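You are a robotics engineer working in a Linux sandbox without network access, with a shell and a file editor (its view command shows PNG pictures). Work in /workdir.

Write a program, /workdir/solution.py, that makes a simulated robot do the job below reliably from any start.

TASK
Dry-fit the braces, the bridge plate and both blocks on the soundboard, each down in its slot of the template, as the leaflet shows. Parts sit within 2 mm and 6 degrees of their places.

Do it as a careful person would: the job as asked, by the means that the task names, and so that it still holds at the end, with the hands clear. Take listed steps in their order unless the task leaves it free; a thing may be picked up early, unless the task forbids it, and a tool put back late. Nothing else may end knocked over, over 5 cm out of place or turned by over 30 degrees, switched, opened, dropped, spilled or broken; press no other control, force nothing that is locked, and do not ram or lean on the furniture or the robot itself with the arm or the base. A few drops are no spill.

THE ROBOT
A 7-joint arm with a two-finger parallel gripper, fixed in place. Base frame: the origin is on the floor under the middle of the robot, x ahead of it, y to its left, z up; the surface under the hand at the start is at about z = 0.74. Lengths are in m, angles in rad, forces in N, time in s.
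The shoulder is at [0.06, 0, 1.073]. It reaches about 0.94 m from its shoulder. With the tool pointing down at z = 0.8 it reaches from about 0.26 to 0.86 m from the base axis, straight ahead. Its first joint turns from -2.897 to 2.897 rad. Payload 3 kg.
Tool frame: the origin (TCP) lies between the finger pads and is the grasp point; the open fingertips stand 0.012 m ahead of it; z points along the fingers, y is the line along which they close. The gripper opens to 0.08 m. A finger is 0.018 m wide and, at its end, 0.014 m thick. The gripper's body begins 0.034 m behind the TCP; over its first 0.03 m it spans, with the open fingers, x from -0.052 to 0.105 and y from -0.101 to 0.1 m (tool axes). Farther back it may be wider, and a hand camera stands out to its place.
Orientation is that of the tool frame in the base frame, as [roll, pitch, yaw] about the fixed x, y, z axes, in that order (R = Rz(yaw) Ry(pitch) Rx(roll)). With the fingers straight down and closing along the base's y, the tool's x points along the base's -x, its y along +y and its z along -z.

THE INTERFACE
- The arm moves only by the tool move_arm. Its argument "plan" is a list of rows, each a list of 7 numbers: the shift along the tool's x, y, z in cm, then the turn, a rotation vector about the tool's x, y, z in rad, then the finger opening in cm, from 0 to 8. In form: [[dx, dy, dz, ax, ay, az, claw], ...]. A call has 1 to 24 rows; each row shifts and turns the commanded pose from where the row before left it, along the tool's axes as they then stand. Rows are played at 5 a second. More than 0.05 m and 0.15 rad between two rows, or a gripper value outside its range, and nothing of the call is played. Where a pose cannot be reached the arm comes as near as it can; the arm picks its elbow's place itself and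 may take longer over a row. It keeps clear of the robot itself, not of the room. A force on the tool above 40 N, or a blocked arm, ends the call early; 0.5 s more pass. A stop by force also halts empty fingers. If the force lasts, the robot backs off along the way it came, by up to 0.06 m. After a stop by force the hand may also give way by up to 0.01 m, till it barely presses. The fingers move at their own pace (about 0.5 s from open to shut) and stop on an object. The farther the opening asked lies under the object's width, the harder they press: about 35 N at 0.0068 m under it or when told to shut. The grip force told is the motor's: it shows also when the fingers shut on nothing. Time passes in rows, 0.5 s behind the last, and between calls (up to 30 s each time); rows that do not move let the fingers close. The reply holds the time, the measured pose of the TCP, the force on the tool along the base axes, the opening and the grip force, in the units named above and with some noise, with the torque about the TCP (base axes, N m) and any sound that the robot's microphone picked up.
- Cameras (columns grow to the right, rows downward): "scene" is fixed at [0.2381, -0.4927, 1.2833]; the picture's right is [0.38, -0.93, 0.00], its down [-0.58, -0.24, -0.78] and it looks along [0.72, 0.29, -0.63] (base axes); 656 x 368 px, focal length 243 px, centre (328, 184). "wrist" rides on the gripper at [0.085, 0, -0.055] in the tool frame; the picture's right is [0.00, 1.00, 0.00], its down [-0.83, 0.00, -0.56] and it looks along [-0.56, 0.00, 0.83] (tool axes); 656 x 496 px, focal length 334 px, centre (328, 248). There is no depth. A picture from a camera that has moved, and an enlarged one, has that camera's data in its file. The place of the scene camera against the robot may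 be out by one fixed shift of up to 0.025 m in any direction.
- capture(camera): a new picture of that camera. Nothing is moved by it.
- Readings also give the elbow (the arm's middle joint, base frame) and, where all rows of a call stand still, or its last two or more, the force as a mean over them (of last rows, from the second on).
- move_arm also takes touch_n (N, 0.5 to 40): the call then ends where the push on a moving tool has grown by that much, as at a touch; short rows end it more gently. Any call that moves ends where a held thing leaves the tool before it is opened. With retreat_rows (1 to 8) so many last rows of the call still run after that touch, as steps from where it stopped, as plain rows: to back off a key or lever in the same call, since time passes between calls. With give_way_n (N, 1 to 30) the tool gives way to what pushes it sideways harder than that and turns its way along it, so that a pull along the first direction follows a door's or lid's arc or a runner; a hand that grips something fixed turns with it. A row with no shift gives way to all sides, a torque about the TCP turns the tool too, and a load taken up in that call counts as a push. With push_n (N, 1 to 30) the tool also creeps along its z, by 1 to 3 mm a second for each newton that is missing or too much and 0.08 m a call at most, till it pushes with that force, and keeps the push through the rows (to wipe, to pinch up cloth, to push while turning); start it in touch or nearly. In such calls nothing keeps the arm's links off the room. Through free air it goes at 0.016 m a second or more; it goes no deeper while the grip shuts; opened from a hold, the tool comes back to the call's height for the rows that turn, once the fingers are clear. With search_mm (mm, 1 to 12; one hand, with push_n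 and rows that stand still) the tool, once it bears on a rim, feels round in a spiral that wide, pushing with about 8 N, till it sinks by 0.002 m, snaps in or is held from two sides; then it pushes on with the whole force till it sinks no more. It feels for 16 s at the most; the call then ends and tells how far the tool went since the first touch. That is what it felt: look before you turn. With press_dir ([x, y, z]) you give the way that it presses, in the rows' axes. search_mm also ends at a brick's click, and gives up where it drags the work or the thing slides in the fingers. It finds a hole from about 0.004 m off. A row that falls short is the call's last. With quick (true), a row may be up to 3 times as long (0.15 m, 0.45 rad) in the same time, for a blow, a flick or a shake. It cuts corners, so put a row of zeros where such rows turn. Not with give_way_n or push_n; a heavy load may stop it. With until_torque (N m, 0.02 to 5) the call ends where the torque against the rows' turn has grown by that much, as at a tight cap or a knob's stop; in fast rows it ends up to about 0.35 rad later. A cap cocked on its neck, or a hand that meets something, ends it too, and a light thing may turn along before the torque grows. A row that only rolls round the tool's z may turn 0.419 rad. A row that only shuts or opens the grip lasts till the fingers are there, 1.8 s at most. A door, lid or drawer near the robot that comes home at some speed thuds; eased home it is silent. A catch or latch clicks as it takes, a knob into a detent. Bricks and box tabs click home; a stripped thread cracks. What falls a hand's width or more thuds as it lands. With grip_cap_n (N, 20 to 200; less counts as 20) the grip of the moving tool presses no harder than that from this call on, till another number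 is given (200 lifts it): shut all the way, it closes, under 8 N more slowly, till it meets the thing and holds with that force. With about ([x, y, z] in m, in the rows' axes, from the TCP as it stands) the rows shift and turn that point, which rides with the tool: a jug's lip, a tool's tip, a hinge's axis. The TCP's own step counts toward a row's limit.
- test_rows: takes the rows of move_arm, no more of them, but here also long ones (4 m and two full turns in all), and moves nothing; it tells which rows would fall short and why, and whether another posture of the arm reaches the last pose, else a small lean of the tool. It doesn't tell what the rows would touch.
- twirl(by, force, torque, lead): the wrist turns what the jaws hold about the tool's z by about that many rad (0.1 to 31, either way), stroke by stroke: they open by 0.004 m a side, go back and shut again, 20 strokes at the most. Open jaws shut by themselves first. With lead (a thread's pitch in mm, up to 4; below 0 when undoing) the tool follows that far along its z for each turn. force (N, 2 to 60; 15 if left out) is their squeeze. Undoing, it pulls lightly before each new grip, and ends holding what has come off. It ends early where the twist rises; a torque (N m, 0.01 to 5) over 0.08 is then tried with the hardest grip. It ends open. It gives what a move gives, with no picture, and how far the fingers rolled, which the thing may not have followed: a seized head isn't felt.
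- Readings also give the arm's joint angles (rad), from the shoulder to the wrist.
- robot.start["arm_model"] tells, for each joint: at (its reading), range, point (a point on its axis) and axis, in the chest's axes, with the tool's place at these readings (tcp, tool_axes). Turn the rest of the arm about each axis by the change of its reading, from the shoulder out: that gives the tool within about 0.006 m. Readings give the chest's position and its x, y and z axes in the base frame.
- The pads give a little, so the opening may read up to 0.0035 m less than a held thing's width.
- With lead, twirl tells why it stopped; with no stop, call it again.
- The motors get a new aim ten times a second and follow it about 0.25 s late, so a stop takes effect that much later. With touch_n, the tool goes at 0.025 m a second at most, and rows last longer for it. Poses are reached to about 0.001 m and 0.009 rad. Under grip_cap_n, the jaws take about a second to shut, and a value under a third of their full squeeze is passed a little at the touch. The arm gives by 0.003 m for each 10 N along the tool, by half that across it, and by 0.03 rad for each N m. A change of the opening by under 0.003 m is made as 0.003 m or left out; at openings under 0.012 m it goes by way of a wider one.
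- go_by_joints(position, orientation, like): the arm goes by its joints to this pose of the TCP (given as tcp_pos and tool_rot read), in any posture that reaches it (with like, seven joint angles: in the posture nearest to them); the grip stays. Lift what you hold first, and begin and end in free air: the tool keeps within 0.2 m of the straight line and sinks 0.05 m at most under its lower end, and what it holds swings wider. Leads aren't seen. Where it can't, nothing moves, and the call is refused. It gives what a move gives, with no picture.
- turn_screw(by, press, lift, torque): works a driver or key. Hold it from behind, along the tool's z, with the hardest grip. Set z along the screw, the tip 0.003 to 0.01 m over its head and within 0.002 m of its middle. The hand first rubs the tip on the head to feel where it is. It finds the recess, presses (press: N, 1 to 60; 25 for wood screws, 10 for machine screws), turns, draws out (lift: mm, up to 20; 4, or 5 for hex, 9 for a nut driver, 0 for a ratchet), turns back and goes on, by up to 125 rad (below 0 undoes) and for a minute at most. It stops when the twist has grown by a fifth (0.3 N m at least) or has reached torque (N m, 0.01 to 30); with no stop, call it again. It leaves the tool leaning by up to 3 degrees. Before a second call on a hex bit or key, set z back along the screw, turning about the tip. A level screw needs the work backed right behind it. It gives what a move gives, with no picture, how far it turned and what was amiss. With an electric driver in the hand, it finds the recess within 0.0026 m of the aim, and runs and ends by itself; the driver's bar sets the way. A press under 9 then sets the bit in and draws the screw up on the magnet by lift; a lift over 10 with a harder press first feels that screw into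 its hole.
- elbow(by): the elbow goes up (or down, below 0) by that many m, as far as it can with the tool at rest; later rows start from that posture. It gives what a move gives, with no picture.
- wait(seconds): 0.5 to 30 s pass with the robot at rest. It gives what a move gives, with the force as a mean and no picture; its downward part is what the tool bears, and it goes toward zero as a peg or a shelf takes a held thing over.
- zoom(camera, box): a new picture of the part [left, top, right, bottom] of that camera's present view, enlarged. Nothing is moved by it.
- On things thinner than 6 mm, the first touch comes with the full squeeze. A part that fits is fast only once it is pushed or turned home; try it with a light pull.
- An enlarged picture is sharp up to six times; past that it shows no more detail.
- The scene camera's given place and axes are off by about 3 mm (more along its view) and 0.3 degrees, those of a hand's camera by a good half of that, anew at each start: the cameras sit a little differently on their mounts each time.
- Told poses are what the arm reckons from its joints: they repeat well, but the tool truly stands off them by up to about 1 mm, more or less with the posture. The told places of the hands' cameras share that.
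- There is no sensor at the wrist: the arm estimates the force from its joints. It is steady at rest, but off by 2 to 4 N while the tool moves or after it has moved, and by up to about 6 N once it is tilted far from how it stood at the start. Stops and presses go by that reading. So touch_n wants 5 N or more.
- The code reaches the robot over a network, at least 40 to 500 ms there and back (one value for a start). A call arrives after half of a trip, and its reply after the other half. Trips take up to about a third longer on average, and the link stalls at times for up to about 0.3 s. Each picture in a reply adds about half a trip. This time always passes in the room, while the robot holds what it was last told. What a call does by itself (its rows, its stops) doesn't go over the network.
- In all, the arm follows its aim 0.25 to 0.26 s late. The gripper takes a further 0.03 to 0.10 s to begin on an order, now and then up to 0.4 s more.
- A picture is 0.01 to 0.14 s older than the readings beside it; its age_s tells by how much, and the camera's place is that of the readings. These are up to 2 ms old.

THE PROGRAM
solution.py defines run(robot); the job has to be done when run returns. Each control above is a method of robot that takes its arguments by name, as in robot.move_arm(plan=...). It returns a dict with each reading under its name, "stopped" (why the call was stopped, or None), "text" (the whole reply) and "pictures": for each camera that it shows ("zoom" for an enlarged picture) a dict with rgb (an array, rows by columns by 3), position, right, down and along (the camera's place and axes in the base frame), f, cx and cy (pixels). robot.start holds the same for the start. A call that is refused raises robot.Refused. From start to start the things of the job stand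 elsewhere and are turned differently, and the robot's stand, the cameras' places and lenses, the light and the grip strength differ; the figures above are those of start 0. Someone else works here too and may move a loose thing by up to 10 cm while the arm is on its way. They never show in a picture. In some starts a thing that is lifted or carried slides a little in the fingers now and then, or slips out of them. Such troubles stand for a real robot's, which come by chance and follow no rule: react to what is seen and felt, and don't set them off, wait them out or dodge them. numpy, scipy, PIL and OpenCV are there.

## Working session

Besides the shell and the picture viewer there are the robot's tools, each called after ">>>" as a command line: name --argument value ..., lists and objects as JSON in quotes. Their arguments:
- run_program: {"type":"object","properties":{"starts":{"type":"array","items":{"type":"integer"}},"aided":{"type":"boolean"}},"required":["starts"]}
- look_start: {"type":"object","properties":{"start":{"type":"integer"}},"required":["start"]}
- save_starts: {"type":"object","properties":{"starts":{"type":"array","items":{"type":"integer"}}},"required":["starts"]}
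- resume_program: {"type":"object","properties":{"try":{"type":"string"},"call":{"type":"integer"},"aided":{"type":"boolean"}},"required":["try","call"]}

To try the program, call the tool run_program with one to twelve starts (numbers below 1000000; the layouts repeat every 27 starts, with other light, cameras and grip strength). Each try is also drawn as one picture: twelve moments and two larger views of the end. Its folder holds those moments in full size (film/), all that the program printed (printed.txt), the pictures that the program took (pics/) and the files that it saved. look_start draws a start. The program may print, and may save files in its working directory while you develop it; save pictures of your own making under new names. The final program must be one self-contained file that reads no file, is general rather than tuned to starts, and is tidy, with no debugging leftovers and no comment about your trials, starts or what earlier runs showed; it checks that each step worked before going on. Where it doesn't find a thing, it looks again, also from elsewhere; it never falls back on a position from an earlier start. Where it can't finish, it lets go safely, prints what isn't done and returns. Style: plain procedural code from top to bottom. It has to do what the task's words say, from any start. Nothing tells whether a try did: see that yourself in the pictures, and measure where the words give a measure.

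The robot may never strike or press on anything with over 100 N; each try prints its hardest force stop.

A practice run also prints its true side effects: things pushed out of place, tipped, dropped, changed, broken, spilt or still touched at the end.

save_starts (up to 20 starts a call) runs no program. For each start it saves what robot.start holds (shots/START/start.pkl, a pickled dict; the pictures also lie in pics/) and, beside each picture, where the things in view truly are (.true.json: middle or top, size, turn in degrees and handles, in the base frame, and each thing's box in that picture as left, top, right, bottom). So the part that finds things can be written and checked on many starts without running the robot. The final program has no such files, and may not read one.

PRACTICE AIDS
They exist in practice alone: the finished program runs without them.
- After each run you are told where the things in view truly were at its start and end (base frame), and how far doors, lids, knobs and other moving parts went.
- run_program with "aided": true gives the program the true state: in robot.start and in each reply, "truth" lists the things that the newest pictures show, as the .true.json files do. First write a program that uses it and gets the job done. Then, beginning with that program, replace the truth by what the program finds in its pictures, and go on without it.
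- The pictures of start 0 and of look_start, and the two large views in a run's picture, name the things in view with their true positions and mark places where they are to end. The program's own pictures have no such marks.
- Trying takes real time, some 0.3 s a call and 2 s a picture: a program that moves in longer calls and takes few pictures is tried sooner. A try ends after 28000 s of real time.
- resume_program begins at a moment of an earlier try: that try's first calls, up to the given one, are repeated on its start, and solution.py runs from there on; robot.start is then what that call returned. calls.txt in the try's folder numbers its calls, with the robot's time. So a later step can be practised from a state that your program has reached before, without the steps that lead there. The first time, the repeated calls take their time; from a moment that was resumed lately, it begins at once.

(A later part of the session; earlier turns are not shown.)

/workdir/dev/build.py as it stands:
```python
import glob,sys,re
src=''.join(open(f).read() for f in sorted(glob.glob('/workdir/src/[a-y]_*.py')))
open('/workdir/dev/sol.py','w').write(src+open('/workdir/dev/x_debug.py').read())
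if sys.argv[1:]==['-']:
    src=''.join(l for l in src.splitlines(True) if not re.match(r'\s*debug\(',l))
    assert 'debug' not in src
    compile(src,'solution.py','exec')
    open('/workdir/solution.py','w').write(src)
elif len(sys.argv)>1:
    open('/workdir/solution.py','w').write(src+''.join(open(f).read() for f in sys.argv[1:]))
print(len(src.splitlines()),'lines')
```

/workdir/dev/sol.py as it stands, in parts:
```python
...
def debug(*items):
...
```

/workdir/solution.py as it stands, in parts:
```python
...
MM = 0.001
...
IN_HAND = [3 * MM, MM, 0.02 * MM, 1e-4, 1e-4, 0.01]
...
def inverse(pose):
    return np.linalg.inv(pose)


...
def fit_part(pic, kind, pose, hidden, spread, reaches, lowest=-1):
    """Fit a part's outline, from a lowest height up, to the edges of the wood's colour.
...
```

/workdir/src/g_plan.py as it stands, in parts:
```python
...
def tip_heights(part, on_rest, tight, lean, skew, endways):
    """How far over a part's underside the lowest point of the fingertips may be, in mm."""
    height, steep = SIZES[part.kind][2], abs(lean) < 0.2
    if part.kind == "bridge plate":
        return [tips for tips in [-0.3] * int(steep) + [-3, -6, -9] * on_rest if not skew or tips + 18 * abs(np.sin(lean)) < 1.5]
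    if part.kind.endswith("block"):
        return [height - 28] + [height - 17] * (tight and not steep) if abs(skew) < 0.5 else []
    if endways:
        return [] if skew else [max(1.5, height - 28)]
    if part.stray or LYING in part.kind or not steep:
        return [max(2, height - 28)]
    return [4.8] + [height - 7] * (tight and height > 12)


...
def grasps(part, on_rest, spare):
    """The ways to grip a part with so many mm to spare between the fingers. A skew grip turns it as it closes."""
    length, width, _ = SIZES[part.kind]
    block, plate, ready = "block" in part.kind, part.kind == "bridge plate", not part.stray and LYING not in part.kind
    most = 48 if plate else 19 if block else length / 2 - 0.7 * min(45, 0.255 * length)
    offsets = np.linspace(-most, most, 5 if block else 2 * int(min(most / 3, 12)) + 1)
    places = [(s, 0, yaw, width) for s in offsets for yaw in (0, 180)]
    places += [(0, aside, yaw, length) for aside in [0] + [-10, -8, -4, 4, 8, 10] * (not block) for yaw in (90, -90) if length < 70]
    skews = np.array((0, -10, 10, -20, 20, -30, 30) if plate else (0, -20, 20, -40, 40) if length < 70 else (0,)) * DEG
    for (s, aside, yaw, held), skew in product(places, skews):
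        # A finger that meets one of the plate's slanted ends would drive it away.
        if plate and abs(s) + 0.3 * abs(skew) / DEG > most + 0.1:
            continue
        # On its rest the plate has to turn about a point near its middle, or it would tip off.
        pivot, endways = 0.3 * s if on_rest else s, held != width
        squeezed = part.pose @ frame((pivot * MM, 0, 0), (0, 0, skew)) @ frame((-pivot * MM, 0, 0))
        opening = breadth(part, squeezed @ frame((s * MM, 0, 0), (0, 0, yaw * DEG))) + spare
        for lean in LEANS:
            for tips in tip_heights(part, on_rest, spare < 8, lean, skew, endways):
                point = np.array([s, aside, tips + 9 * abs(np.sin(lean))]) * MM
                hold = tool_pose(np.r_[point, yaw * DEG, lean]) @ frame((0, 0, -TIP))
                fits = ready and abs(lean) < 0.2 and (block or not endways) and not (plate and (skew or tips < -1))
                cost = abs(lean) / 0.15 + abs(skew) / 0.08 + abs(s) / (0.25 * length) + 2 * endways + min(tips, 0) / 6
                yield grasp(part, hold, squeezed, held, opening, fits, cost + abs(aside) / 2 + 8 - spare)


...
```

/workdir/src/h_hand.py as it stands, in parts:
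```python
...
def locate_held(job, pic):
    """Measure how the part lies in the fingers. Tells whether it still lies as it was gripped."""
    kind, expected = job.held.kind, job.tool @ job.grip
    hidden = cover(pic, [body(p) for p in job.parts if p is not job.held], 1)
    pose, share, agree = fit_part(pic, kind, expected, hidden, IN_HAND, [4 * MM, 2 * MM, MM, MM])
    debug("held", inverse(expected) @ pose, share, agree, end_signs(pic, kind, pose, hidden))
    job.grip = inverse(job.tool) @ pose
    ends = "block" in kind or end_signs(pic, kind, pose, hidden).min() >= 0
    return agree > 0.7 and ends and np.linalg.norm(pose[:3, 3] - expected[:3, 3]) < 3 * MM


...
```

```bash
cd /workdir; python3 - <<'E'
p='/workdir/src/h_hand.py'
s=open(p).read()
s=s.replace('''    pose, share, agree = fit_part(pic, kind, expected, hidden, IN_HAND, [4 * MM, 2 * MM, MM, MM])
    debug("held", inverse(expected) @ pose, share, agree, end_signs''','''    pose, _, agree = fit_part(pic, kind, expected, hidden, IN_HAND, [4 * MM, 2 * MM, MM, MM])
    debug("held", inverse(expected) @ pose, _, agree, end_signs''')
open(p,'w').write(s)
p='/workdir/src/g_plan.py'
s=open(p).read()
old='''        return [tips for tips in [-0.3] * int(steep) + [-3, -6, -9] * on_rest if not skew or tips + 18 * abs(np.sin(lean)) < 1.5]
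'''
new='''        heights = [-0.3] * int(steep) + [-3, -6, -9] * on_rest
        return [tips for tips in heights if not skew or tips + 18 * abs(np.sin(lean)) < 1.5]
'''
assert old in s; s=s.replace(old,new)
old='''    places += [(0, aside, yaw, length) for aside in [0] + [-10, -8, -4, 4, 8, 10] * (not block) for yaw in (90, -90) if length < 70]
'''
new='''    if length < 70:
        places += [(0, aside, yaw, length) for aside in [0] + [-10, -8, -4, 4, 8, 10] * (not block) for yaw in (90, -90)]
'''
assert old in s; s=s.replace(old,new)
open(p,'w').write(s)
E
python3 dev/build.py -; python3 dev/lint.py; cp solution.py dev/final_a.py
```

```text
1554 lines
unused top {'run', '_'}
long lines []
```

>>> run_program --starts '[108,109,110,111,112,113,114,115,116,117,118,119]'

```text
start 108: the program ran to its end; ended at 969 s after 369 calls; force stops 0; side effects: none; picture: runs/077_start108/film.png
truly, at the start (base frame, m): lower cross brace middle [0.686, 0.226, 0.748], turned -2.0 degrees; upper cross brace middle [0.714, 0.257, 0.747], turned 0.0 degrees; transverse bar middle [0.781, 0.197, 0.747], turned 1.0 degrees; long tone bar middle [0.578, 0.323, 0.746], turned 7.0 degrees; short tone bar middle [0.559, 0.387, 0.746], turned -23.0 degrees; finger brace middle [0.581, -0.326, 0.746], turned -5.0 degrees; finger brace middle [0.721, -0.358, 0.746], turned -16.0 degrees; finger brace middle [0.498, -0.336, 0.746], turned -3.0 degrees; finger brace middle [0.625, -0.374, 0.746], turned 30.0 degrees; finger brace middle [0.624, -0.481, 0.746], turned -17.0 degrees; finger brace middle [0.62, -0.442, 0.746], turned -11.0 degrees; cedar brace middle [0.501, -0.426, 0.745], turned -21.0 degrees; cedar brace middle [0.535, -0.465, 0.745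], turned -22.0 degrees; cedar brace middle [0.52, -0.508, 0.745], turned 7.0 degrees; cedar brace middle [0.675, -0.554, 0.745], turned 10.0 degrees; neck block middle [0.823, -0.347, 0.774], turned -93.0 degrees
truly, at the end (base frame, m): lower cross brace middle [0.635, -0.055, 0.768], turned -45.0 degrees; upper cross brace middle [0.695, -0.055, 0.768], turned -135.0 degrees; transverse bar middle [0.665, -0.207, 0.768], turned 0.0 degrees; long tone bar middle [0.67, 0.041, 0.767], turned 13.0 degrees; short tone bar middle [0.641, 0.069, 0.767], turned 13.0 degrees; finger brace middle [0.557, -0.023, 0.767], turned 45.0 degrees; finger brace middle [0.614, -0.079, 0.767], turned 46.0 degrees; finger brace middle [0.586, -0.051, 0.767], turned 45.0 degrees; finger brace middle [0.716, -0.079, 0.767], turned -45.0 degrees; finger brace middle [0.773, -0.023, 0.767], turned -45.0 degrees; finger brace middle [0.744, -0.051, 0.767], turned -45.0 degrees; cedar brace middle [0.723, -0.238, 0.766], turned 0.0 degrees; cedar brace middle [0.613, -0.176, 0.766], turned -90.0 degrees; cedar brace middle [0.717, -0.175, 0.766], turned 90.0 degrees; cedar brace middle [0.608, -0.237, 0.766], turned 0.0 degrees; neck block middle [0.665, -0.257, 0.795], turned -91.0 degrees
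All parts sit in their slots.

start 109: the program ran to its end; ended at 1040 s after 392 calls; force stops 0; side effects: none; picture: runs/077_start109/film.png
truly, at the start (base frame, m): lower cross brace middle [0.714, 0.295, 0.748], turned 4.0 degrees; upper cross brace middle [0.743, 0.351, 0.747], turned 0.0 degrees; transverse bar middle [0.656, 0.399, 0.747], turned 0.0 degrees; long tone bar middle [0.678, 0.431, 0.746], turned 2.0 degrees; short tone bar middle [0.771, 0.495, 0.746], turned 32.0 degrees; finger brace middle [0.461, -0.182, 0.746], turned -29.0 degrees; finger brace middle [0.457, -0.241, 0.746], turned 0.0 degrees; finger brace middle [0.664, -0.251, 0.746], turned 17.0 degrees; finger brace middle [0.476, -0.331, 0.746], turned -19.0 degrees; finger brace middle [0.57, -0.283, 0.746], turned -20.0 degrees; cedar brace middle [0.57, -0.358, 0.745], turned 2.0 degrees; cedar brace middle [0.515, -0.402, 0.745], turned 34.0 degrees; neck block middle [0.753, -0.245, 0.774], turned -95.0 degrees; tail block middle [0.861, -0.299, 0.774], turned -82.0 degrees; bridge plate middle [0.817, -0.368, 0.755], turned -95.0 degrees
truly, at the end (base frame, m): lower cross brace middle [0.635, 0.045, 0.768], turned -45.0 degrees; upper cross brace middle [0.695, 0.045, 0.768], turned -135.0 degrees; transverse bar middle [0.665, -0.107, 0.768], turned 0.0 degrees; long tone bar middle [0.67, 0.141, 0.767], turned 13.0 degrees; short tone bar middle [0.64, 0.17, 0.767], turned 13.0 degrees; finger brace middle [0.614, 0.02, 0.767], turned 45.0 degrees; finger brace middle [0.716, 0.021, 0.767], turned -45.0 degrees; finger brace middle [0.557, 0.077, 0.767], turned 44.0 degrees; finger brace middle [0.744, 0.049, 0.767], turned -45.0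 degrees; finger brace middle [0.586, 0.049, 0.767], turned 46.0 degrees; finger brace middle [0.772, 0.077, 0.767], turned -45.0 degrees; cedar brace middle [0.722, -0.138, 0.766], turned 0.0 degrees; cedar brace middle [0.613, -0.076, 0.766], turned -89.0 degrees; cedar brace middle [0.717, -0.076, 0.766], turned 90.0 degrees; cedar brace middle [0.608, -0.137, 0.766], turned 0.0 degrees; neck block middle [0.665, -0.156, 0.795], turned -90.0 degrees
All parts sit in their slots.

start 110: the program ran to its end; ended at 1027 s after 375 calls; force stops 1, the hardest at 40 N; side effects: none; picture: runs/077_start110/film.png
truly, at the start (base frame, m): lower cross brace middle [0.684, 0.303, 0.748], turned 4.0 degrees; upper cross brace middle [0.737, 0.347, 0.747], turned 4.0 degrees; transverse bar middle [0.689, 0.386, 0.747], turned -3.0 degrees; long tone bar middle [0.814, 0.429, 0.746], turned 9.0 degrees; short tone bar middle [0.682, 0.508, 0.746], turned -18.0 degrees; finger brace middle [0.447, -0.199, 0.746], turned 8.0 degrees; finger brace middle [0.728, -0.251, 0.746], turned -20.0 degrees; finger brace middle [0.642, -0.236, 0.746], turned 13.0 degrees; finger brace middle [0.579, -0.281, 0.746], turned 17.0 degrees; finger brace middle [0.548, -0.316, 0.746], turned -14.0 degrees; finger brace middle [0.75, -0.353, 0.746], turned -3.0 degrees; cedar brace middle [0.459, -0.258, 0.745], turned 19.0 degrees; cedar brace middle [0.722, -0.321, 0.745], turned -21.0 degrees; cedar brace middle [0.47, -0.331, 0.745], turned -7.0 degrees; cedar brace middle [0.595, -0.367, 0.745], turned -33.0 degrees; neck block middle [0.801, -0.234, 0.774], turned -82.0 degrees
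truly, at the end (base frame, m): lower cross brace middle [0.635, 0.045, 0.768], turned -45.0 degrees; upper cross brace middle [0.695, 0.045, 0.768], turned -135.0 degrees; transverse bar middle [0.665, -0.107, 0.768], turned 0.0 degrees; long tone bar middle [0.67, 0.141, 0.767], turned -167.0 degrees; short tone bar middle [0.641, 0.169, 0.767], turned 13.0 degrees; finger brace middle [0.557, 0.077, 0.767], turned 46.0 degrees; finger brace middle [0.614, 0.021, 0.767], turned -136.0 degrees; finger brace middle [0.585, 0.049, 0.767], turned 45.0 degrees; finger brace middle [0.716, 0.02, 0.767], turned -45.0 degrees; finger brace middle [0.744, 0.049, 0.767], turned -45.0 degrees; finger brace middle [0.773, 0.076, 0.767], turned -45.0 degrees; cedar brace middle [0.722, -0.138, 0.766], turned 0.0 degrees; cedar brace middle [0.613, -0.076, 0.766], turned -90.0 degrees; cedar brace middle [0.608, -0.138, 0.766], turned 0.0 degrees; cedar brace middle [0.717, -0.076, 0.766], turned -90.0 degrees; neck block middle [0.665, -0.157, 0.795], turned -90.0 degrees
All parts sit in their slots.

start 111: the program ran to its end; ended at 1404 s after 548 calls; force stops 1, the hardest at 40 N; side effects: none; picture: runs/077_start111/film.png
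truly, at the start (base frame, m): lower cross brace middle [0.752, 0.192, 0.748], turned -13.0 degrees; upper cross brace middle [0.704, 0.254, 0.747], turned -1.0 degrees; transverse bar middle [0.731, 0.302, 0.747], turned 0.0 degrees; long tone bar middle [0.626, 0.336, 0.746], turned -1.0 degrees; short tone bar middle [0.772, 0.399, 0.746], turned 21.0 degrees; finger brace middle [0.556, -0.337, 0.746], turned -3.0 degrees; finger brace middle [0.667, -0.343, 0.746], turned -6.0 degrees; finger brace middle [0.585, -0.401, 0.746], turned -3.0 degrees; finger brace middle [0.666, -0.378, 0.746], turned 4.0 degrees; finger brace middle [0.453, -0.31, 0.746], turned 20.0 degrees; finger brace middle [0.592, -0.465, 0.746], turned 26.0 degrees; cedar brace middle [0.506, -0.373, 0.745], turned 12.0 degrees; cedar brace middle [0.675, -0.46, 0.745], turned 7.0 degrees; cedar brace middle [0.574, -0.521, 0.745], turned 17.0 degrees; cedar brace middle [0.532, -0.458, 0.745], turned -29.0 degrees; neck block middle [0.745, -0.35, 0.774], turned -113.0 degrees
truly, at the end (base frame, m): lower cross brace middle [0.635, -0.055, 0.768], turned -45.0 degrees; upper cross brace middle [0.695, -0.055, 0.768], turned -135.0 degrees; transverse bar middle [0.516, -0.406, 0.747], turned -45.0 degrees; long tone bar middle [0.67, 0.041, 0.767], turned 13.0 degrees; short tone bar middle [0.641, 0.069, 0.767], turned 13.0 degrees; finger brace middle [0.557, -0.024, 0.767], turned 46.0 degrees; finger brace middle [0.716, -0.08, 0.767], turned 135.0 degrees; finger brace middle [0.772, -0.023, 0.767], turned -45.0 degrees; finger brace middle [0.744, -0.051, 0.767], turned -45.0 degrees; finger brace middle [0.613, -0.08, 0.767], turned 45.0 degrees; finger brace middle [0.585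, -0.051, 0.767], turned -135.0 degrees; cedar brace middle [0.722, -0.238, 0.766], turned 0.0 degrees; cedar brace middle [0.613, -0.176, 0.766], turned 90.0 degrees; cedar brace middle [0.608, -0.238, 0.766], turned 0.0 degrees; cedar brace middle [0.717, -0.176, 0.766], turned -90.0 degrees; neck block middle [0.665, -0.257, 0.795], turned -90.0 degrees
Not fitted: transverse bar

start 112: the program ran to its end; ended at 1097 s after 400 calls; force stops 0; side effects: none; picture: runs/077_start112/film.png
truly, at the start (base frame, m): lower cross brace middle [0.682, 0.192, 0.748], turned 4.0 degrees; upper cross brace middle [0.674, 0.253, 0.747], turned 2.0 degrees; transverse bar middle [0.71, 0.305, 0.747], turned 1.0 degrees; long tone bar middle [0.68, 0.341, 0.746], turned -5.0 degrees; short tone bar middle [0.626, 0.413, 0.746], turned 6.0 degrees; finger brace middle [0.563, -0.344, 0.746], turned 27.0 degrees; finger brace middle [0.689, -0.351, 0.746], turned -8.0 degrees; finger brace middle [0.516, -0.388, 0.746], turned 11.0 degrees; finger brace middle [0.633, -0.396, 0.746], turned 2.0 degrees; finger brace middle [0.489, -0.317, 0.746], turned -17.0 degrees; finger brace middle [0.644, -0.43, 0.746], turned -2.0 degrees; cedar brace middle [0.479, -0.481, 0.745], turned -17.0 degrees; cedar brace middle [0.726, -0.447, 0.745], turned 6.0 degrees; cedar brace middle [0.603, -0.474, 0.745], turned 26.0 degrees; cedar brace middle [0.755, -0.545, 0.745], turned -25.0 degrees; neck block middle [0.822, -0.367, 0.774], turned -119.0 degrees
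truly, at the end (base frame, m): lower cross brace middle [0.635, -0.055, 0.768], turned -45.0 degrees; upper cross brace middle [0.695, -0.055, 0.768], turned -135.0 degrees; transverse bar middle [0.665, -0.207, 0.768], turned 0.0 degrees; long tone bar middle [0.67, 0.041, 0.767], turned 13.0 degrees; short tone bar middle [0.641, 0.069, 0.767], turned 13.0 degrees; finger brace middle [0.613, -0.079, 0.767], turned 45.0 degrees; finger brace middle [0.558, -0.023, 0.767], turned 45.0 degrees; finger brace middle [0.716, -0.079, 0.767], turned -45.0 degrees; finger brace middle [0.744, -0.051, 0.767], turned -45.0 degrees; finger brace middle [0.585, -0.052, 0.767], turned -134.0 degrees; finger brace middle [0.773, -0.023, 0.767], turned -45.0 degrees; cedar brace middle [0.717, -0.176, 0.766], turned -90.0 degrees; cedar brace middle [0.722, -0.238, 0.766], turned 0.0 degrees; cedar brace middle [0.613, -0.176, 0.766], turned 90.0 degrees; cedar brace middle [0.608, -0.238, 0.766], turned -180.0 degrees; neck block middle [0.665, -0.257, 0.795], turned 90.0 degrees
All parts sit in their slots.

start 113: the program ran to its end; ended at 859 s after 323 calls; force stops 0; side effects: none; picture: runs/077_start113/film.png
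truly, at the start (base frame, m): lower cross brace middle [0.635, 0.203, 0.748], turned -9.0 degrees; upper cross brace middle [0.666, 0.256, 0.747], turned -2.0 degrees; transverse bar middle [0.705, 0.295, 0.747], turned 2.0 degrees; long tone bar middle [0.691, 0.332, 0.746], turned 3.0 degrees; short tone bar middle [0.683, 0.408, 0.746], turned -30.0 degrees; finger brace middle [0.475, -0.339, 0.746], turned 0.0 degrees; finger brace middle [0.698, -0.331, 0.746], turned 16.0 degrees; finger brace middle [0.585, -0.388, 0.746], turned 10.0 degrees; finger brace middle [0.578, -0.343, 0.746], turned -25.0 degrees; finger brace middle [0.532, -0.426, 0.746], turned -32.0 degrees; finger brace middle [0.664, -0.394, 0.746], turned 0.0 degrees; cedar brace middle [0.508, -0.367, 0.745], turned -11.0 degrees; cedar brace middle [0.607, -0.454, 0.745], turned 7.0 degrees; cedar brace middle [0.472, -0.494, 0.745], turned -10.0 degrees; cedar brace middle [0.605, -0.542, 0.745], turned -21.0 degrees; neck block middle [0.773, -0.336, 0.774], turned -97.0 degrees
truly, at the end (base frame, m): lower cross brace middle [0.635, -0.055, 0.768], turned -45.0 degrees; upper cross brace middle [0.695, -0.055, 0.768], turned -135.0 degrees; transverse bar middle [0.665, -0.207, 0.768], turned 0.0 degrees; long tone bar middle [0.669, 0.041, 0.767], turned 13.0 degrees; short tone bar middle [0.641, 0.069, 0.767], turned 13.0 degrees; finger brace middle [0.586, -0.051, 0.767], turned 46.0 degrees; finger brace middle [0.558, -0.023, 0.767], turned 45.0 degrees; finger brace middle [0.716, -0.079, 0.767], turned -45.0 degrees; finger brace middle [0.614, -0.079, 0.767], turned 45.0 degrees; finger brace middle [0.773, -0.022, 0.767], turned -45.0 degrees; finger brace middle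 [0.745, -0.051, 0.767], turned -45.0 degrees; cedar brace middle [0.608, -0.238, 0.766], turned 0.0 degrees; cedar brace middle [0.722, -0.238, 0.766], turned 0.0 degrees; cedar brace middle [0.614, -0.175, 0.766], turned -90.0 degrees; cedar brace middle [0.717, -0.175, 0.766], turned -90.0 degrees; neck block middle [0.666, -0.257, 0.795], turned -90.0 degrees
All parts sit in their slots.

start 114: the program ran to its end; ended at 951 s after 343 calls; force stops 0; side effects: none; picture: runs/077_start114/film.png
truly, at the start (base frame, m): lower cross brace middle [0.566, 0.201, 0.748], turned -5.0 degrees; upper cross brace middle [0.607, 0.243, 0.747], turned 3.0 degrees; transverse bar middle [0.607, 0.284, 0.747], turned -4.0 degrees; long tone bar middle [0.613, 0.347, 0.746], turned 1.0 degrees; short tone bar middle [0.673, 0.388, 0.746], turned -4.0 degrees; finger brace middle [0.504, -0.319, 0.746], turned -22.0 degrees; finger brace middle [0.656, -0.337, 0.746], turned 16.0 degrees; finger brace middle [0.437, -0.301, 0.746], turned -19.0 degrees; finger brace middle [0.636, -0.397, 0.746], turned -5.0 degrees; finger brace middle [0.551, -0.376, 0.746], turned -5.0 degrees; finger brace middle [0.625, -0.452, 0.746], turned 14.0 degrees; cedar brace middle [0.518, -0.5, 0.745], turned -28.0 degrees; cedar brace middle [0.511, -0.457, 0.745], turned 36.0 degrees; cedar brace middle [0.444, -0.47, 0.745], turned 7.0 degrees; cedar brace middle [0.652, -0.536, 0.745], turned -7.0 degrees; neck block middle [0.782, -0.342, 0.774], turned -77.0 degrees
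truly, at the end (base frame, m): lower cross brace middle [0.635, -0.055, 0.768], turned -45.0 degrees; upper cross brace middle [0.695, -0.055, 0.768], turned -135.0 degrees; transverse bar middle [0.665, -0.207, 0.768], turned 0.0 degrees; long tone bar middle [0.67, 0.041, 0.767], turned 13.0 degrees; short tone bar middle [0.641, 0.069, 0.767], turned 13.0 degrees; finger brace middle [0.557, -0.023, 0.767], turned 45.0 degrees; finger brace middle [0.586, -0.051, 0.767], turned 45.0 degrees; finger brace middle [0.613, -0.08, 0.767], turned 45.0 degrees; finger brace middle [0.744, -0.051, 0.767], turned -45.0 degrees; finger brace middle [0.716, -0.079, 0.767], turned -45.0 degrees; finger brace middle [0.773, -0.023, 0.767], turned -45.0 degrees; cedar brace middle [0.717, -0.176, 0.766], turned -90.0 degrees; cedar brace middle [0.722, -0.238, 0.766], turned 0.0 degrees; cedar brace middle [0.613, -0.176, 0.766], turned 90.0 degrees; cedar brace middle [0.608, -0.238, 0.766], turned 0.0 degrees; neck block middle [0.665, -0.257, 0.795], turned -90.0 degrees
All parts sit in their slots.

start 115: the program ran to its end; ended at 852 s after 342 calls; force stops 1, the hardest at 40 N; side effects: none; picture: runs/077_start115/film.png
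truly, at the start (base frame, m): lower cross brace middle [0.692, 0.189, 0.748], turned -2.0 degrees; upper cross brace middle [0.641, 0.244, 0.747], turned 2.0 degrees; transverse bar middle [0.729, 0.3, 0.747], turned 0.0 degrees; long tone bar middle [0.653, 0.339, 0.746], turned 2.0 degrees; short tone bar middle [0.646, 0.391, 0.746], turned 11.0 degrees; finger brace middle [0.452, -0.223, 0.746], turned -10.0 degrees; finger brace middle [0.683, -0.344, 0.746], turned 27.0 degrees; finger brace middle [0.517, -0.341, 0.746], turned -24.0 degrees; finger brace middle [0.58, -0.388, 0.746], turned 4.0 degrees; finger brace middle [0.463, -0.394, 0.746], turned 13.0 degrees; finger brace middle [0.696, -0.398, 0.746], turned 2.0 degrees; cedar brace middle [0.475, -0.434, 0.745], turned -13.0 degrees; cedar brace middle [0.64, -0.478, 0.745], turned -13.0 degrees; cedar brace middle [0.544, -0.493, 0.745], turned -26.0 degrees; cedar brace middle [0.754, -0.527, 0.745], turned -11.0 degrees; neck block middle [0.793, -0.354, 0.774], turned -94.0 degrees
truly, at the end (base frame, m): lower cross brace middle [0.635, -0.055, 0.768], turned -45.0 degrees; upper cross brace middle [0.696, -0.055, 0.768], turned -135.0 degrees; transverse bar middle [0.665, -0.207, 0.768], turned 0.0 degrees; long tone bar middle [0.67, 0.041, 0.767], turned 13.0 degrees; short tone bar middle [0.641, 0.069, 0.767], turned 13.0 degrees; finger brace middle [0.558, -0.023, 0.767], turned 45.0 degrees; finger brace middle [0.613, -0.08, 0.767], turned 45.0 degrees; finger brace middle [0.585, -0.052, 0.767], turned 45.0 degrees; finger brace middle [0.716, -0.079, 0.767], turned -45.0 degrees; finger brace middle [0.773, -0.023, 0.767], turned -44.0 degrees; finger brace middle [0.745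, -0.051, 0.767], turned -45.0 degrees; cedar brace middle [0.722, -0.238, 0.766], turned -1.0 degrees; cedar brace middle [0.613, -0.176, 0.766], turned -90.0 degrees; cedar brace middle [0.717, -0.176, 0.766], turned -90.0 degrees; cedar brace middle [0.608, -0.238, 0.766], turned 0.0 degrees; neck block middle [0.665, -0.257, 0.795], turned -90.0 degrees
All parts sit in their slots.

start 116: the program ran to its end; ended at 910 s after 364 calls; force stops 1, the hardest at 40 N; side effects: none; picture: runs/077_start116/film.png
truly, at the start (base frame, m): lower cross brace middle [0.688, 0.192, 0.748], turned -6.0 degrees; upper cross brace middle [0.707, 0.244, 0.747], turned -5.0 degrees; transverse bar middle [0.555, 0.293, 0.747], turned 0.0 degrees; long tone bar middle [0.717, 0.333, 0.746], turned -8.0 degrees; short tone bar middle [0.742, 0.291, 0.746], turned 6.0 degrees; finger brace middle [0.496, -0.36, 0.746], turned -22.0 degrees; finger brace middle [0.615, -0.341, 0.746], turned 11.0 degrees; finger brace middle [0.54, -0.398, 0.746], turned -11.0 degrees; finger brace middle [0.712, -0.338, 0.746], turned 0.0 degrees; finger brace middle [0.484, -0.322, 0.746], turned -1.0 degrees; finger brace middle [0.626, -0.389, 0.746], turned 9.0 degrees; cedar brace middle [0.593, -0.476, 0.745], turned -10.0 degrees; cedar brace middle [0.654, -0.483, 0.745], turned 2.0 degrees; cedar brace middle [0.584, -0.536, 0.745], turned -28.0 degrees; cedar brace middle [0.637, -0.535, 0.745], turned -14.0 degrees; neck block middle [0.813, -0.332, 0.774], turned -79.0 degrees
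truly, at the end (base frame, m): lower cross brace middle [0.635, -0.055, 0.768], turned -45.0 degrees; upper cross brace middle [0.695, -0.055, 0.768], turned -135.0 degrees; transverse bar middle [0.665, -0.207, 0.768], turned 0.0 degrees; long tone bar middle [0.67, 0.041, 0.767], turned 13.0 degrees; short tone bar middle [0.641, 0.069, 0.767], turned 13.0 degrees; finger brace middle [0.716, -0.079, 0.767], turned -45.0 degrees; finger brace middle [0.614, -0.08, 0.767], turned 45.0 degrees; finger brace middle [0.772, -0.023, 0.767], turned -45.0 degrees; finger brace middle [0.585, -0.052, 0.767], turned 46.0 degrees; finger brace middle [0.557, -0.023, 0.767], turned 45.0 degrees; finger brace middle [0.744, -0.051, 0.767], turned -45.0 degrees; cedar brace middle [0.722, -0.238, 0.766], turned 1.0 degrees; cedar brace middle [0.613, -0.176, 0.766], turned 90.0 degrees; cedar brace middle [0.608, -0.238, 0.766], turned 0.0 degrees; cedar brace middle [0.717, -0.176, 0.766], turned -90.0 degrees; neck block middle [0.665, -0.257, 0.795], turned -90.0 degrees
All parts sit in their slots.

start 117: the program ran to its end; ended at 835 s after 339 calls; force stops 0; side effects: none; picture: runs/077_start117/film.png
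truly, at the start (base frame, m): lower cross brace middle [0.577, 0.233, 0.748], turned -3.0 degrees; upper cross brace middle [0.689, 0.181, 0.747], turned 0.0 degrees; transverse bar middle [0.713, 0.267, 0.747], turned 1.0 degrees; long tone bar middle [0.788, 0.342, 0.746], turned -2.0 degrees; short tone bar middle [0.591, 0.388, 0.746], turned 29.0 degrees; finger brace middle [0.443, -0.239, 0.746], turned 36.0 degrees; finger brace middle [0.619, -0.343, 0.746], turned -28.0 degrees; finger brace middle [0.581, -0.4, 0.746], turned 3.0 degrees; finger brace middle [0.7, -0.379, 0.746], turned 23.0 degrees; finger brace middle [0.521, -0.446, 0.746], turned 3.0 degrees; finger brace middle [0.624, -0.431, 0.746], turned -5.0 degrees; cedar brace middle [0.443, -0.387, 0.745], turned -22.0 degrees; cedar brace middle [0.628, -0.46, 0.745], turned 12.0 degrees; cedar brace middle [0.498, -0.486, 0.745], turned -3.0 degrees; cedar brace middle [0.705, -0.552, 0.745], turned 33.0 degrees; neck block middle [0.777, -0.344, 0.774], turned -106.0 degrees
truly, at the end (base frame, m): lower cross brace middle [0.635, -0.055, 0.768], turned -45.0 degrees; upper cross brace middle [0.695, -0.055, 0.768], turned -135.0 degrees; transverse bar middle [0.665, -0.207, 0.768], turned 0.0 degrees; long tone bar middle [0.67, 0.041, 0.767], turned 13.0 degrees; short tone bar middle [0.641, 0.069, 0.767], turned 13.0 degrees; finger brace middle [0.557, -0.023, 0.767], turned 45.0 degrees; finger brace middle [0.585, -0.051, 0.767], turned 45.0 degrees; finger brace middle [0.716, -0.079, 0.767], turned -45.0 degrees; finger brace middle [0.614, -0.08, 0.767], turned 45.0 degrees; finger brace middle [0.773, -0.023, 0.767], turned -45.0 degrees; finger brace middle [0.745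, -0.051, 0.767], turned 135.0 degrees; cedar brace middle [0.722, -0.237, 0.766], turned 0.0 degrees; cedar brace middle [0.613, -0.176, 0.766], turned 90.0 degrees; cedar brace middle [0.718, -0.175, 0.766], turned -90.0 degrees; cedar brace middle [0.608, -0.238, 0.766], turned 0.0 degrees; neck block middle [0.665, -0.257, 0.795], turned -90.0 degrees
All parts sit in their slots.

start 118: the program ran to its end; ended at 1016 s after 342 calls; force stops 0; side effects: none; picture: runs/077_start118/film.png
truly, at the start (base frame, m): lower cross brace middle [0.716, 0.203, 0.748], turned -5.0 degrees; upper cross brace middle [0.672, 0.257, 0.747], turned 2.0 degrees; transverse bar middle [0.666, 0.295, 0.747], turned 2.0 degrees; long tone bar middle [0.69, 0.332, 0.746], turned -3.0 degrees; short tone bar middle [0.634, 0.402, 0.746], turned -4.0 degrees; finger brace middle [0.534, -0.353, 0.746], turned -6.0 degrees; finger brace middle [0.63, -0.342, 0.746], turned 21.0 degrees; finger brace middle [0.558, -0.4, 0.746], turned 4.0 degrees; finger brace middle [0.703, -0.379, 0.746], turned 25.0 degrees; finger brace middle [0.454, -0.405, 0.746], turned 37.0 degrees; finger brace middle [0.776, -0.348, 0.746], turned -8.0 degrees; cedar brace middle [0.513, -0.472, 0.745], turned 15.0 degrees; cedar brace middle [0.761, -0.387, 0.745], turned 32.0 degrees; cedar brace middle [0.56, -0.52, 0.745], turned -38.0 degrees; cedar brace middle [0.638, -0.544, 0.745], turned 32.0 degrees; neck block middle [0.87, -0.334, 0.774], turned -86.0 degrees
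truly, at the end (base frame, m): lower cross brace middle [0.635, -0.055, 0.768], turned -45.0 degrees; upper cross brace middle [0.695, -0.055, 0.768], turned -135.0 degrees; transverse bar middle [0.665, -0.207, 0.768], turned 0.0 degrees; long tone bar middle [0.67, 0.041, 0.767], turned 13.0 degrees; short tone bar middle [0.641, 0.069, 0.767], turned 13.0 degrees; finger brace middle [0.613, -0.079, 0.767], turned 45.0 degrees; finger brace middle [0.585, -0.051, 0.767], turned 45.0 degrees; finger brace middle [0.744, -0.051, 0.767], turned -45.0 degrees; finger brace middle [0.716, -0.079, 0.767], turned -45.0 degrees; finger brace middle [0.772, -0.023, 0.767], turned -45.0 degrees; finger brace middle [0.557, -0.023, 0.767], turned 45.0 degrees; cedar brace middle [0.613, -0.176, 0.766], turned 90.0 degrees; cedar brace middle [0.722, -0.238, 0.766], turned 0.0 degrees; cedar brace middle [0.717, -0.176, 0.766], turned -90.0 degrees; cedar brace middle [0.608, -0.237, 0.766], turned 0.0 degrees; neck block middle [0.665, -0.257, 0.795], turned -90.0 degrees
All parts sit in their slots.

start 119: the program ran to its end; ended at 830 s after 334 calls; force stops 0; side effects: none; picture: runs/077_start119/film.png
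truly, at the start (base frame, m): lower cross brace middle [0.553, 0.208, 0.748], turned -6.0 degrees; upper cross brace middle [0.663, 0.248, 0.747], turned 0.0 degrees; transverse bar middle [0.561, 0.291, 0.747], turned -1.0 degrees; long tone bar middle [0.759, 0.315, 0.746], turned -1.0 degrees; short tone bar middle [0.601, 0.416, 0.746], turned -15.0 degrees; finger brace middle [0.509, -0.331, 0.746], turned 0.0 degrees; finger brace middle [0.683, -0.355, 0.746], turned -20.0 degrees; finger brace middle [0.605, -0.347, 0.746], turned -16.0 degrees; finger brace middle [0.61, -0.392, 0.746], turned 13.0 degrees; finger brace middle [0.487, -0.431, 0.746], turned -4.0 degrees; finger brace middle [0.568, -0.436, 0.746], turned -27.0 degrees; cedar brace middle [0.498, -0.401, 0.745], turned 4.0 degrees; cedar brace middle [0.708, -0.416, 0.745], turned 12.0 degrees; cedar brace middle [0.502, -0.477, 0.745], turned 38.0 degrees; cedar brace middle [0.697, -0.536, 0.745], turned -12.0 degrees; neck block middle [0.787, -0.362, 0.774], turned -72.0 degrees
truly, at the end (base frame, m): lower cross brace middle [0.635, -0.055, 0.768], turned -45.0 degrees; upper cross brace middle [0.695, -0.055, 0.768], turned -135.0 degrees; transverse bar middle [0.665, -0.207, 0.768], turned 0.0 degrees; long tone bar middle [0.67, 0.041, 0.767], turned 13.0 degrees; short tone bar middle [0.641, 0.07, 0.767], turned 13.0 degrees; finger brace middle [0.558, -0.023, 0.767], turned 46.0 degrees; finger brace middle [0.614, -0.079, 0.767], turned 45.0 degrees; finger brace middle [0.585, -0.051, 0.767], turned 45.0 degrees; finger brace middle [0.716, -0.079, 0.767], turned -45.0 degrees; finger brace middle [0.745, -0.051, 0.767], turned -45.0 degrees; finger brace middle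 [0.773, -0.023, 0.767], turned -45.0 degrees; cedar brace middle [0.722, -0.237, 0.766], turned 0.0 degrees; cedar brace middle [0.613, -0.176, 0.766], turned 90.0 degrees; cedar brace middle [0.717, -0.176, 0.766], turned 90.0 degrees; cedar brace middle [0.608, -0.238, 0.766], turned 0.0 degrees; neck block middle [0.665, -0.257, 0.795], turned -90.0 degrees
All parts sit in their slots.
```

View /workdir/runs/077_start111/film.png

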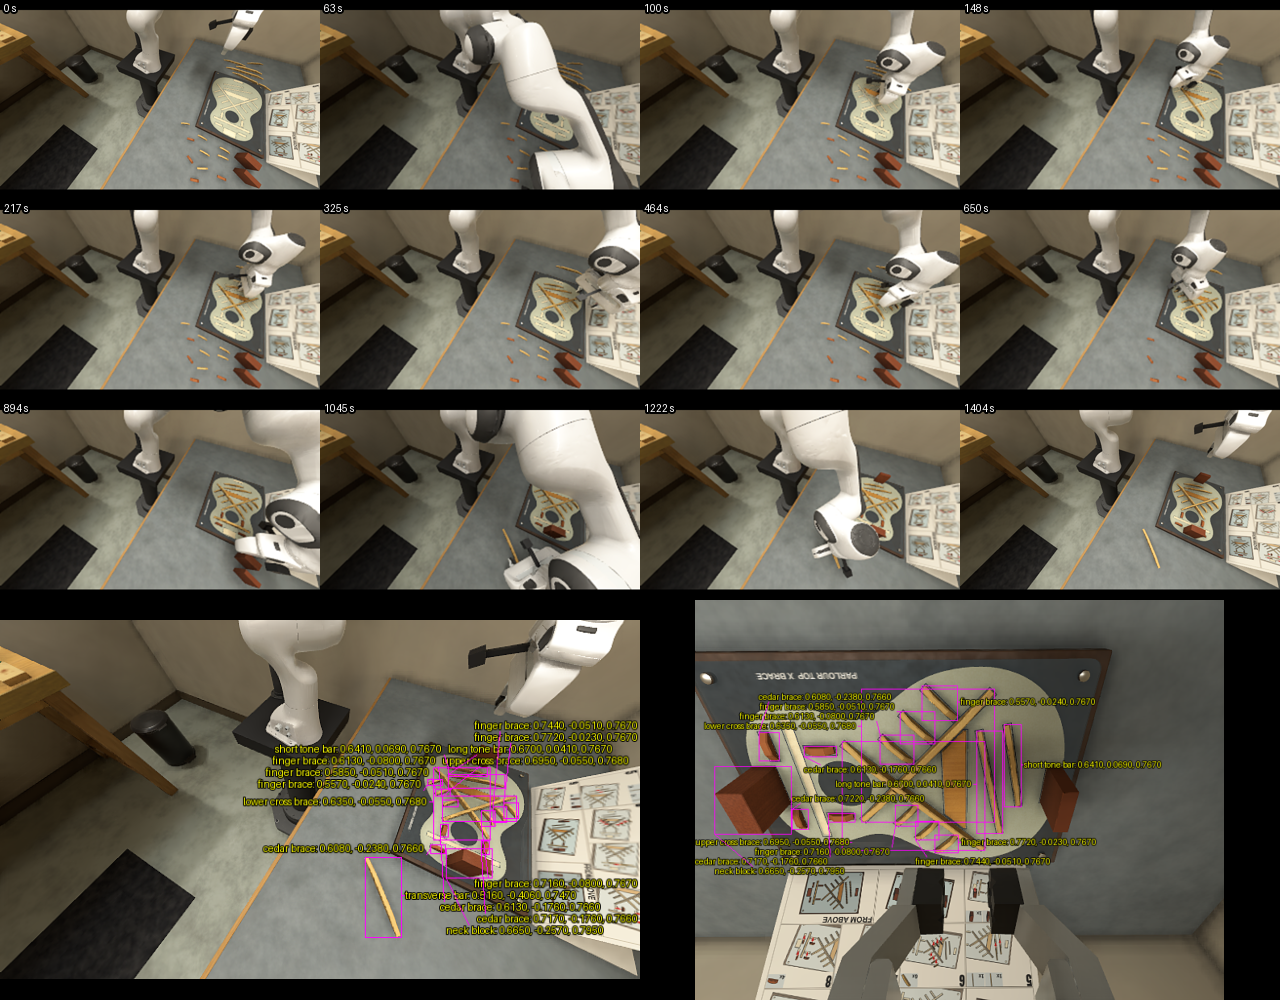

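```bash
cd /workdir; ls runs/077_start111; ls runs/077_start111/pics | grep png | wc -l; sed -n '330,548p' runs/077_start111/calls.txt | awk '{printf "%s %s %s|", $1,$2,substr($4,1,4)}' | cut -c1-3500; ls runs/077_start111/pics | grep png | tail -50 | tr '\n' ' '
```

```text
calls.txt
film
film.png
pics
printed.txt
solution.py
98
330 903.8 move|331 905.3 move|332 908.2 move|333 908.4 capt|334 909.9 move|335 914.2 move|336 915.1 move|337 923.2 move|338 924.6 move|339 926.3 move|340 931.9 move|341 933.5 move|342 933.6 capt|343 938.0 move|344 938.2 capt|345 941.5 move|346 944.3 move|347 945.4 move|348 946.9 move|349 953.8 move|350 957.9 move|351 958.1 capt|352 959.6 move|353 963.9 move|354 964.8 move|355 965.9 move|356 967.7 move|357 971.6 move|358 971.8 capt|359 976.0 move|360 976.2 capt|361 978.6 move|362 978.8 capt|363 981.2 move|364 981.5 capt|365 986.6 move|366 986.8 capt|367 992.5 move|368 993.8 move|369 994.0 capt|370 997.5 move|371 997.7 capt|372 1000.5 move|373 1000.7 capt|374 1005.7 move|375 1006.0 capt|376 1011.8 move|377 1013.9 move|378 1016.6 move|379 1017.8 move|380 1019.3 move|381 1026.1 move|382 1030.3 move|383 1031.2 move|384 1032.2 move|385 1034.0 move|386 1039.5 move|387 1041.4 move|388 1041.6 capt|389 1044.8 move|390 1045.0 capt|391 1049.9 move|392 1050.1 capt|393 1055.8 move|394 1056.0 capt|395 1059.7 move|396 1062.4 move|397 1063.8 move|398 1065.3 move|399 1069.8 move|400 1074.4 move|401 1075.3 move|402 1076.7 move|403 1078.4 move|404 1080.8 move|405 1081.0 capt|406 1084.8 move|407 1087.5 move|408 1088.7 move|409 1090.2 move|410 1094.7 move|411 1099.4 move|412 1100.3 move|413 1101.8 move|414 1103.5 move|415 1105.9 move|416 1106.1 capt|417 1109.9 move|418 1112.6 move|419 1113.7 move|420 1115.2 move|421 1119.6 move|422 1124.2 move|423 1125.1 move|424 1126.2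 move|425 1128.0 move|426 1130.4 move|427 1130.6 capt|428 1134.4 move|429 1137.1 move|430 1138.2 move|431 1139.8 move|432 1143.8 move|433 1148.4 move|434 1149.3 move|435 1150.9 move|436 1152.6 move|437 1154.9 move|438 1155.1 capt|439 1158.8 move|440 1161.6 move|441 1162.7 move|442 1164.2 move|443 1168.5 move|444 1173.1 move|445 1174.0 move|446 1175.1 move|447 1176.8 move|448 1179.1 move|449 1179.3 capt|450 1183.0 move|451 1185.8 move|452 1187.3 move|453 1188.8 move|454 1193.2 move|455 1197.4 move|456 1198.3 move|457 1199.7 move|458 1201.4 move|459 1203.7 move|460 1203.9 capt|461 1207.7 move|462 1210.4 move|463 1211.5 move|464 1213.1 move|465 1217.5 move|466 1222.3 move|467 1223.3 move|468 1224.4 move|469 1226.1 move|470 1228.4 move|471 1228.6 capt|472 1232.4 move|473 1235.1 move|474 1236.2 move|475 1237.7 move|476 1242.0 move|477 1246.6 move|478 1247.6 move|479 1249.0 move|480 1250.7 move|481 1253.1 move|482 1253.3 capt|483 1257.1 move|484 1259.8 move|485 1261.0 move|486 1262.5 move|487 1266.8 move|488 1271.4 move|489 1272.3 move|490 1273.4 move|491 1275.1 move|492 1277.4 move|493 1277.6 capt|494 1281.3 move|495 1284.0 move|496 1285.1 move|497 1286.6 move|498 1291.1 move|499 1295.2 move|500 1296.2 move|501 1297.3 move|502 1299.0 move|503 1301.2 move|504 1301.4 capt|505 1305.3 move|506 1308.2 move|507 1309.3 move|508 1310.8 move|509 1315.3 move|510 1320.1 move|511 1321.0 move|512 1322.1 move|513 1323.8 move|514 1326.1 move|515 1326.3 capt|516 1330.0 move|517 1332.8 move|518 1333.9 move|519 1335.4 move|520 1339.6 move|521 1344.3 move|522 1345.2 move|523 1346.3 move|524 1348.0 move|525 1350.3 move|526 1350.5 capt|527 1354.4 move|528 1357.2 move|529 1358.3 move|530 1359.8 move|531 1363.9 move|532 1368.7 move|533 1369.6 move|534 1371.1 move|535 1372.8 move|536 1375.0 move|537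 1375.2 capt|538 1378.8 move|539 1381.5 move|540 1382.9 move|541 1384.5 move|542 1388.6 move|543 1392.9 move|544 1393.8 move|545 1395.2 move|546 1396.9 move|547 1402.5 move|548 1403.8 move|
269_wrist.png 275_wrist.png 284_wrist.png 287_wrist.png 294_wrist.png 304_wrist.png 306_wrist.png 308_wrist.png 315_wrist.png 323_wrist.png 325_wrist.png 332_wrist.png 340_wrist.png 342_wrist.png 348_wrist.png 356_wrist.png 358_wrist.png 364_wrist.png 371_wrist.png 375_wrist.png 381_wrist.png 390_wrist.png 392_wrist.png 400_wrist.png 407_wrist.png 409_wrist.png 411_wrist.png 413_wrist.png 415_wrist.png 419_wrist.png 421_wrist.png 423_wrist.png 425_wrist.png 438_wrist.png 441_wrist.png 443_wrist.png 445_wrist.png 456_wrist.png 468_wrist.png 479_wrist.png 490_wrist.png 502_wrist.png 513_wrist.png 525_wrist.png 536_wrist.png 547_wrist.png 559_wrist.png 570_wrist.png 581_wrist.png 593_wrist.png 
```

```bash
cd /workdir; cat dev/mont.py | head -20; python3 - <<'E'
from PIL import Image
d='/workdir/runs/077_start111/pics/'
names=['409','411','413','415','419','421','423','425']
im=Image.new('RGB',(656*3,496*3))
for i,n in enumerate(names): im.paste(Image.open(d+n+'_wrist.png'),(656*(i%3),496*(i//3)))
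im.paste(Image.open(d+'407_wrist.png'),(656*2,496*2))
im.save('/workdir/pics/m111.png')
E
```

```text
import sys,glob,os
from PIL import Image, ImageDraw
out=sys.argv[1]; cols=int(sys.argv[2]); fs=sys.argv[3:]
ims=[Image.open(f).convert('RGB') for f in fs]
w=max(i.width for i in ims);h=max(i.height for i in ims)
W=Image.new('RGB',(w*cols,h*((len(ims)+cols-1)//cols)))
for k,(i,f) in enumerate(zip(ims,fs)):
    ImageDraw.Draw(i).text((4,4),os.path.basename(f),fill=(255,255,0))
    W.paste(i,((k%cols)*w,(k//cols)*h))
W.save(out)
```

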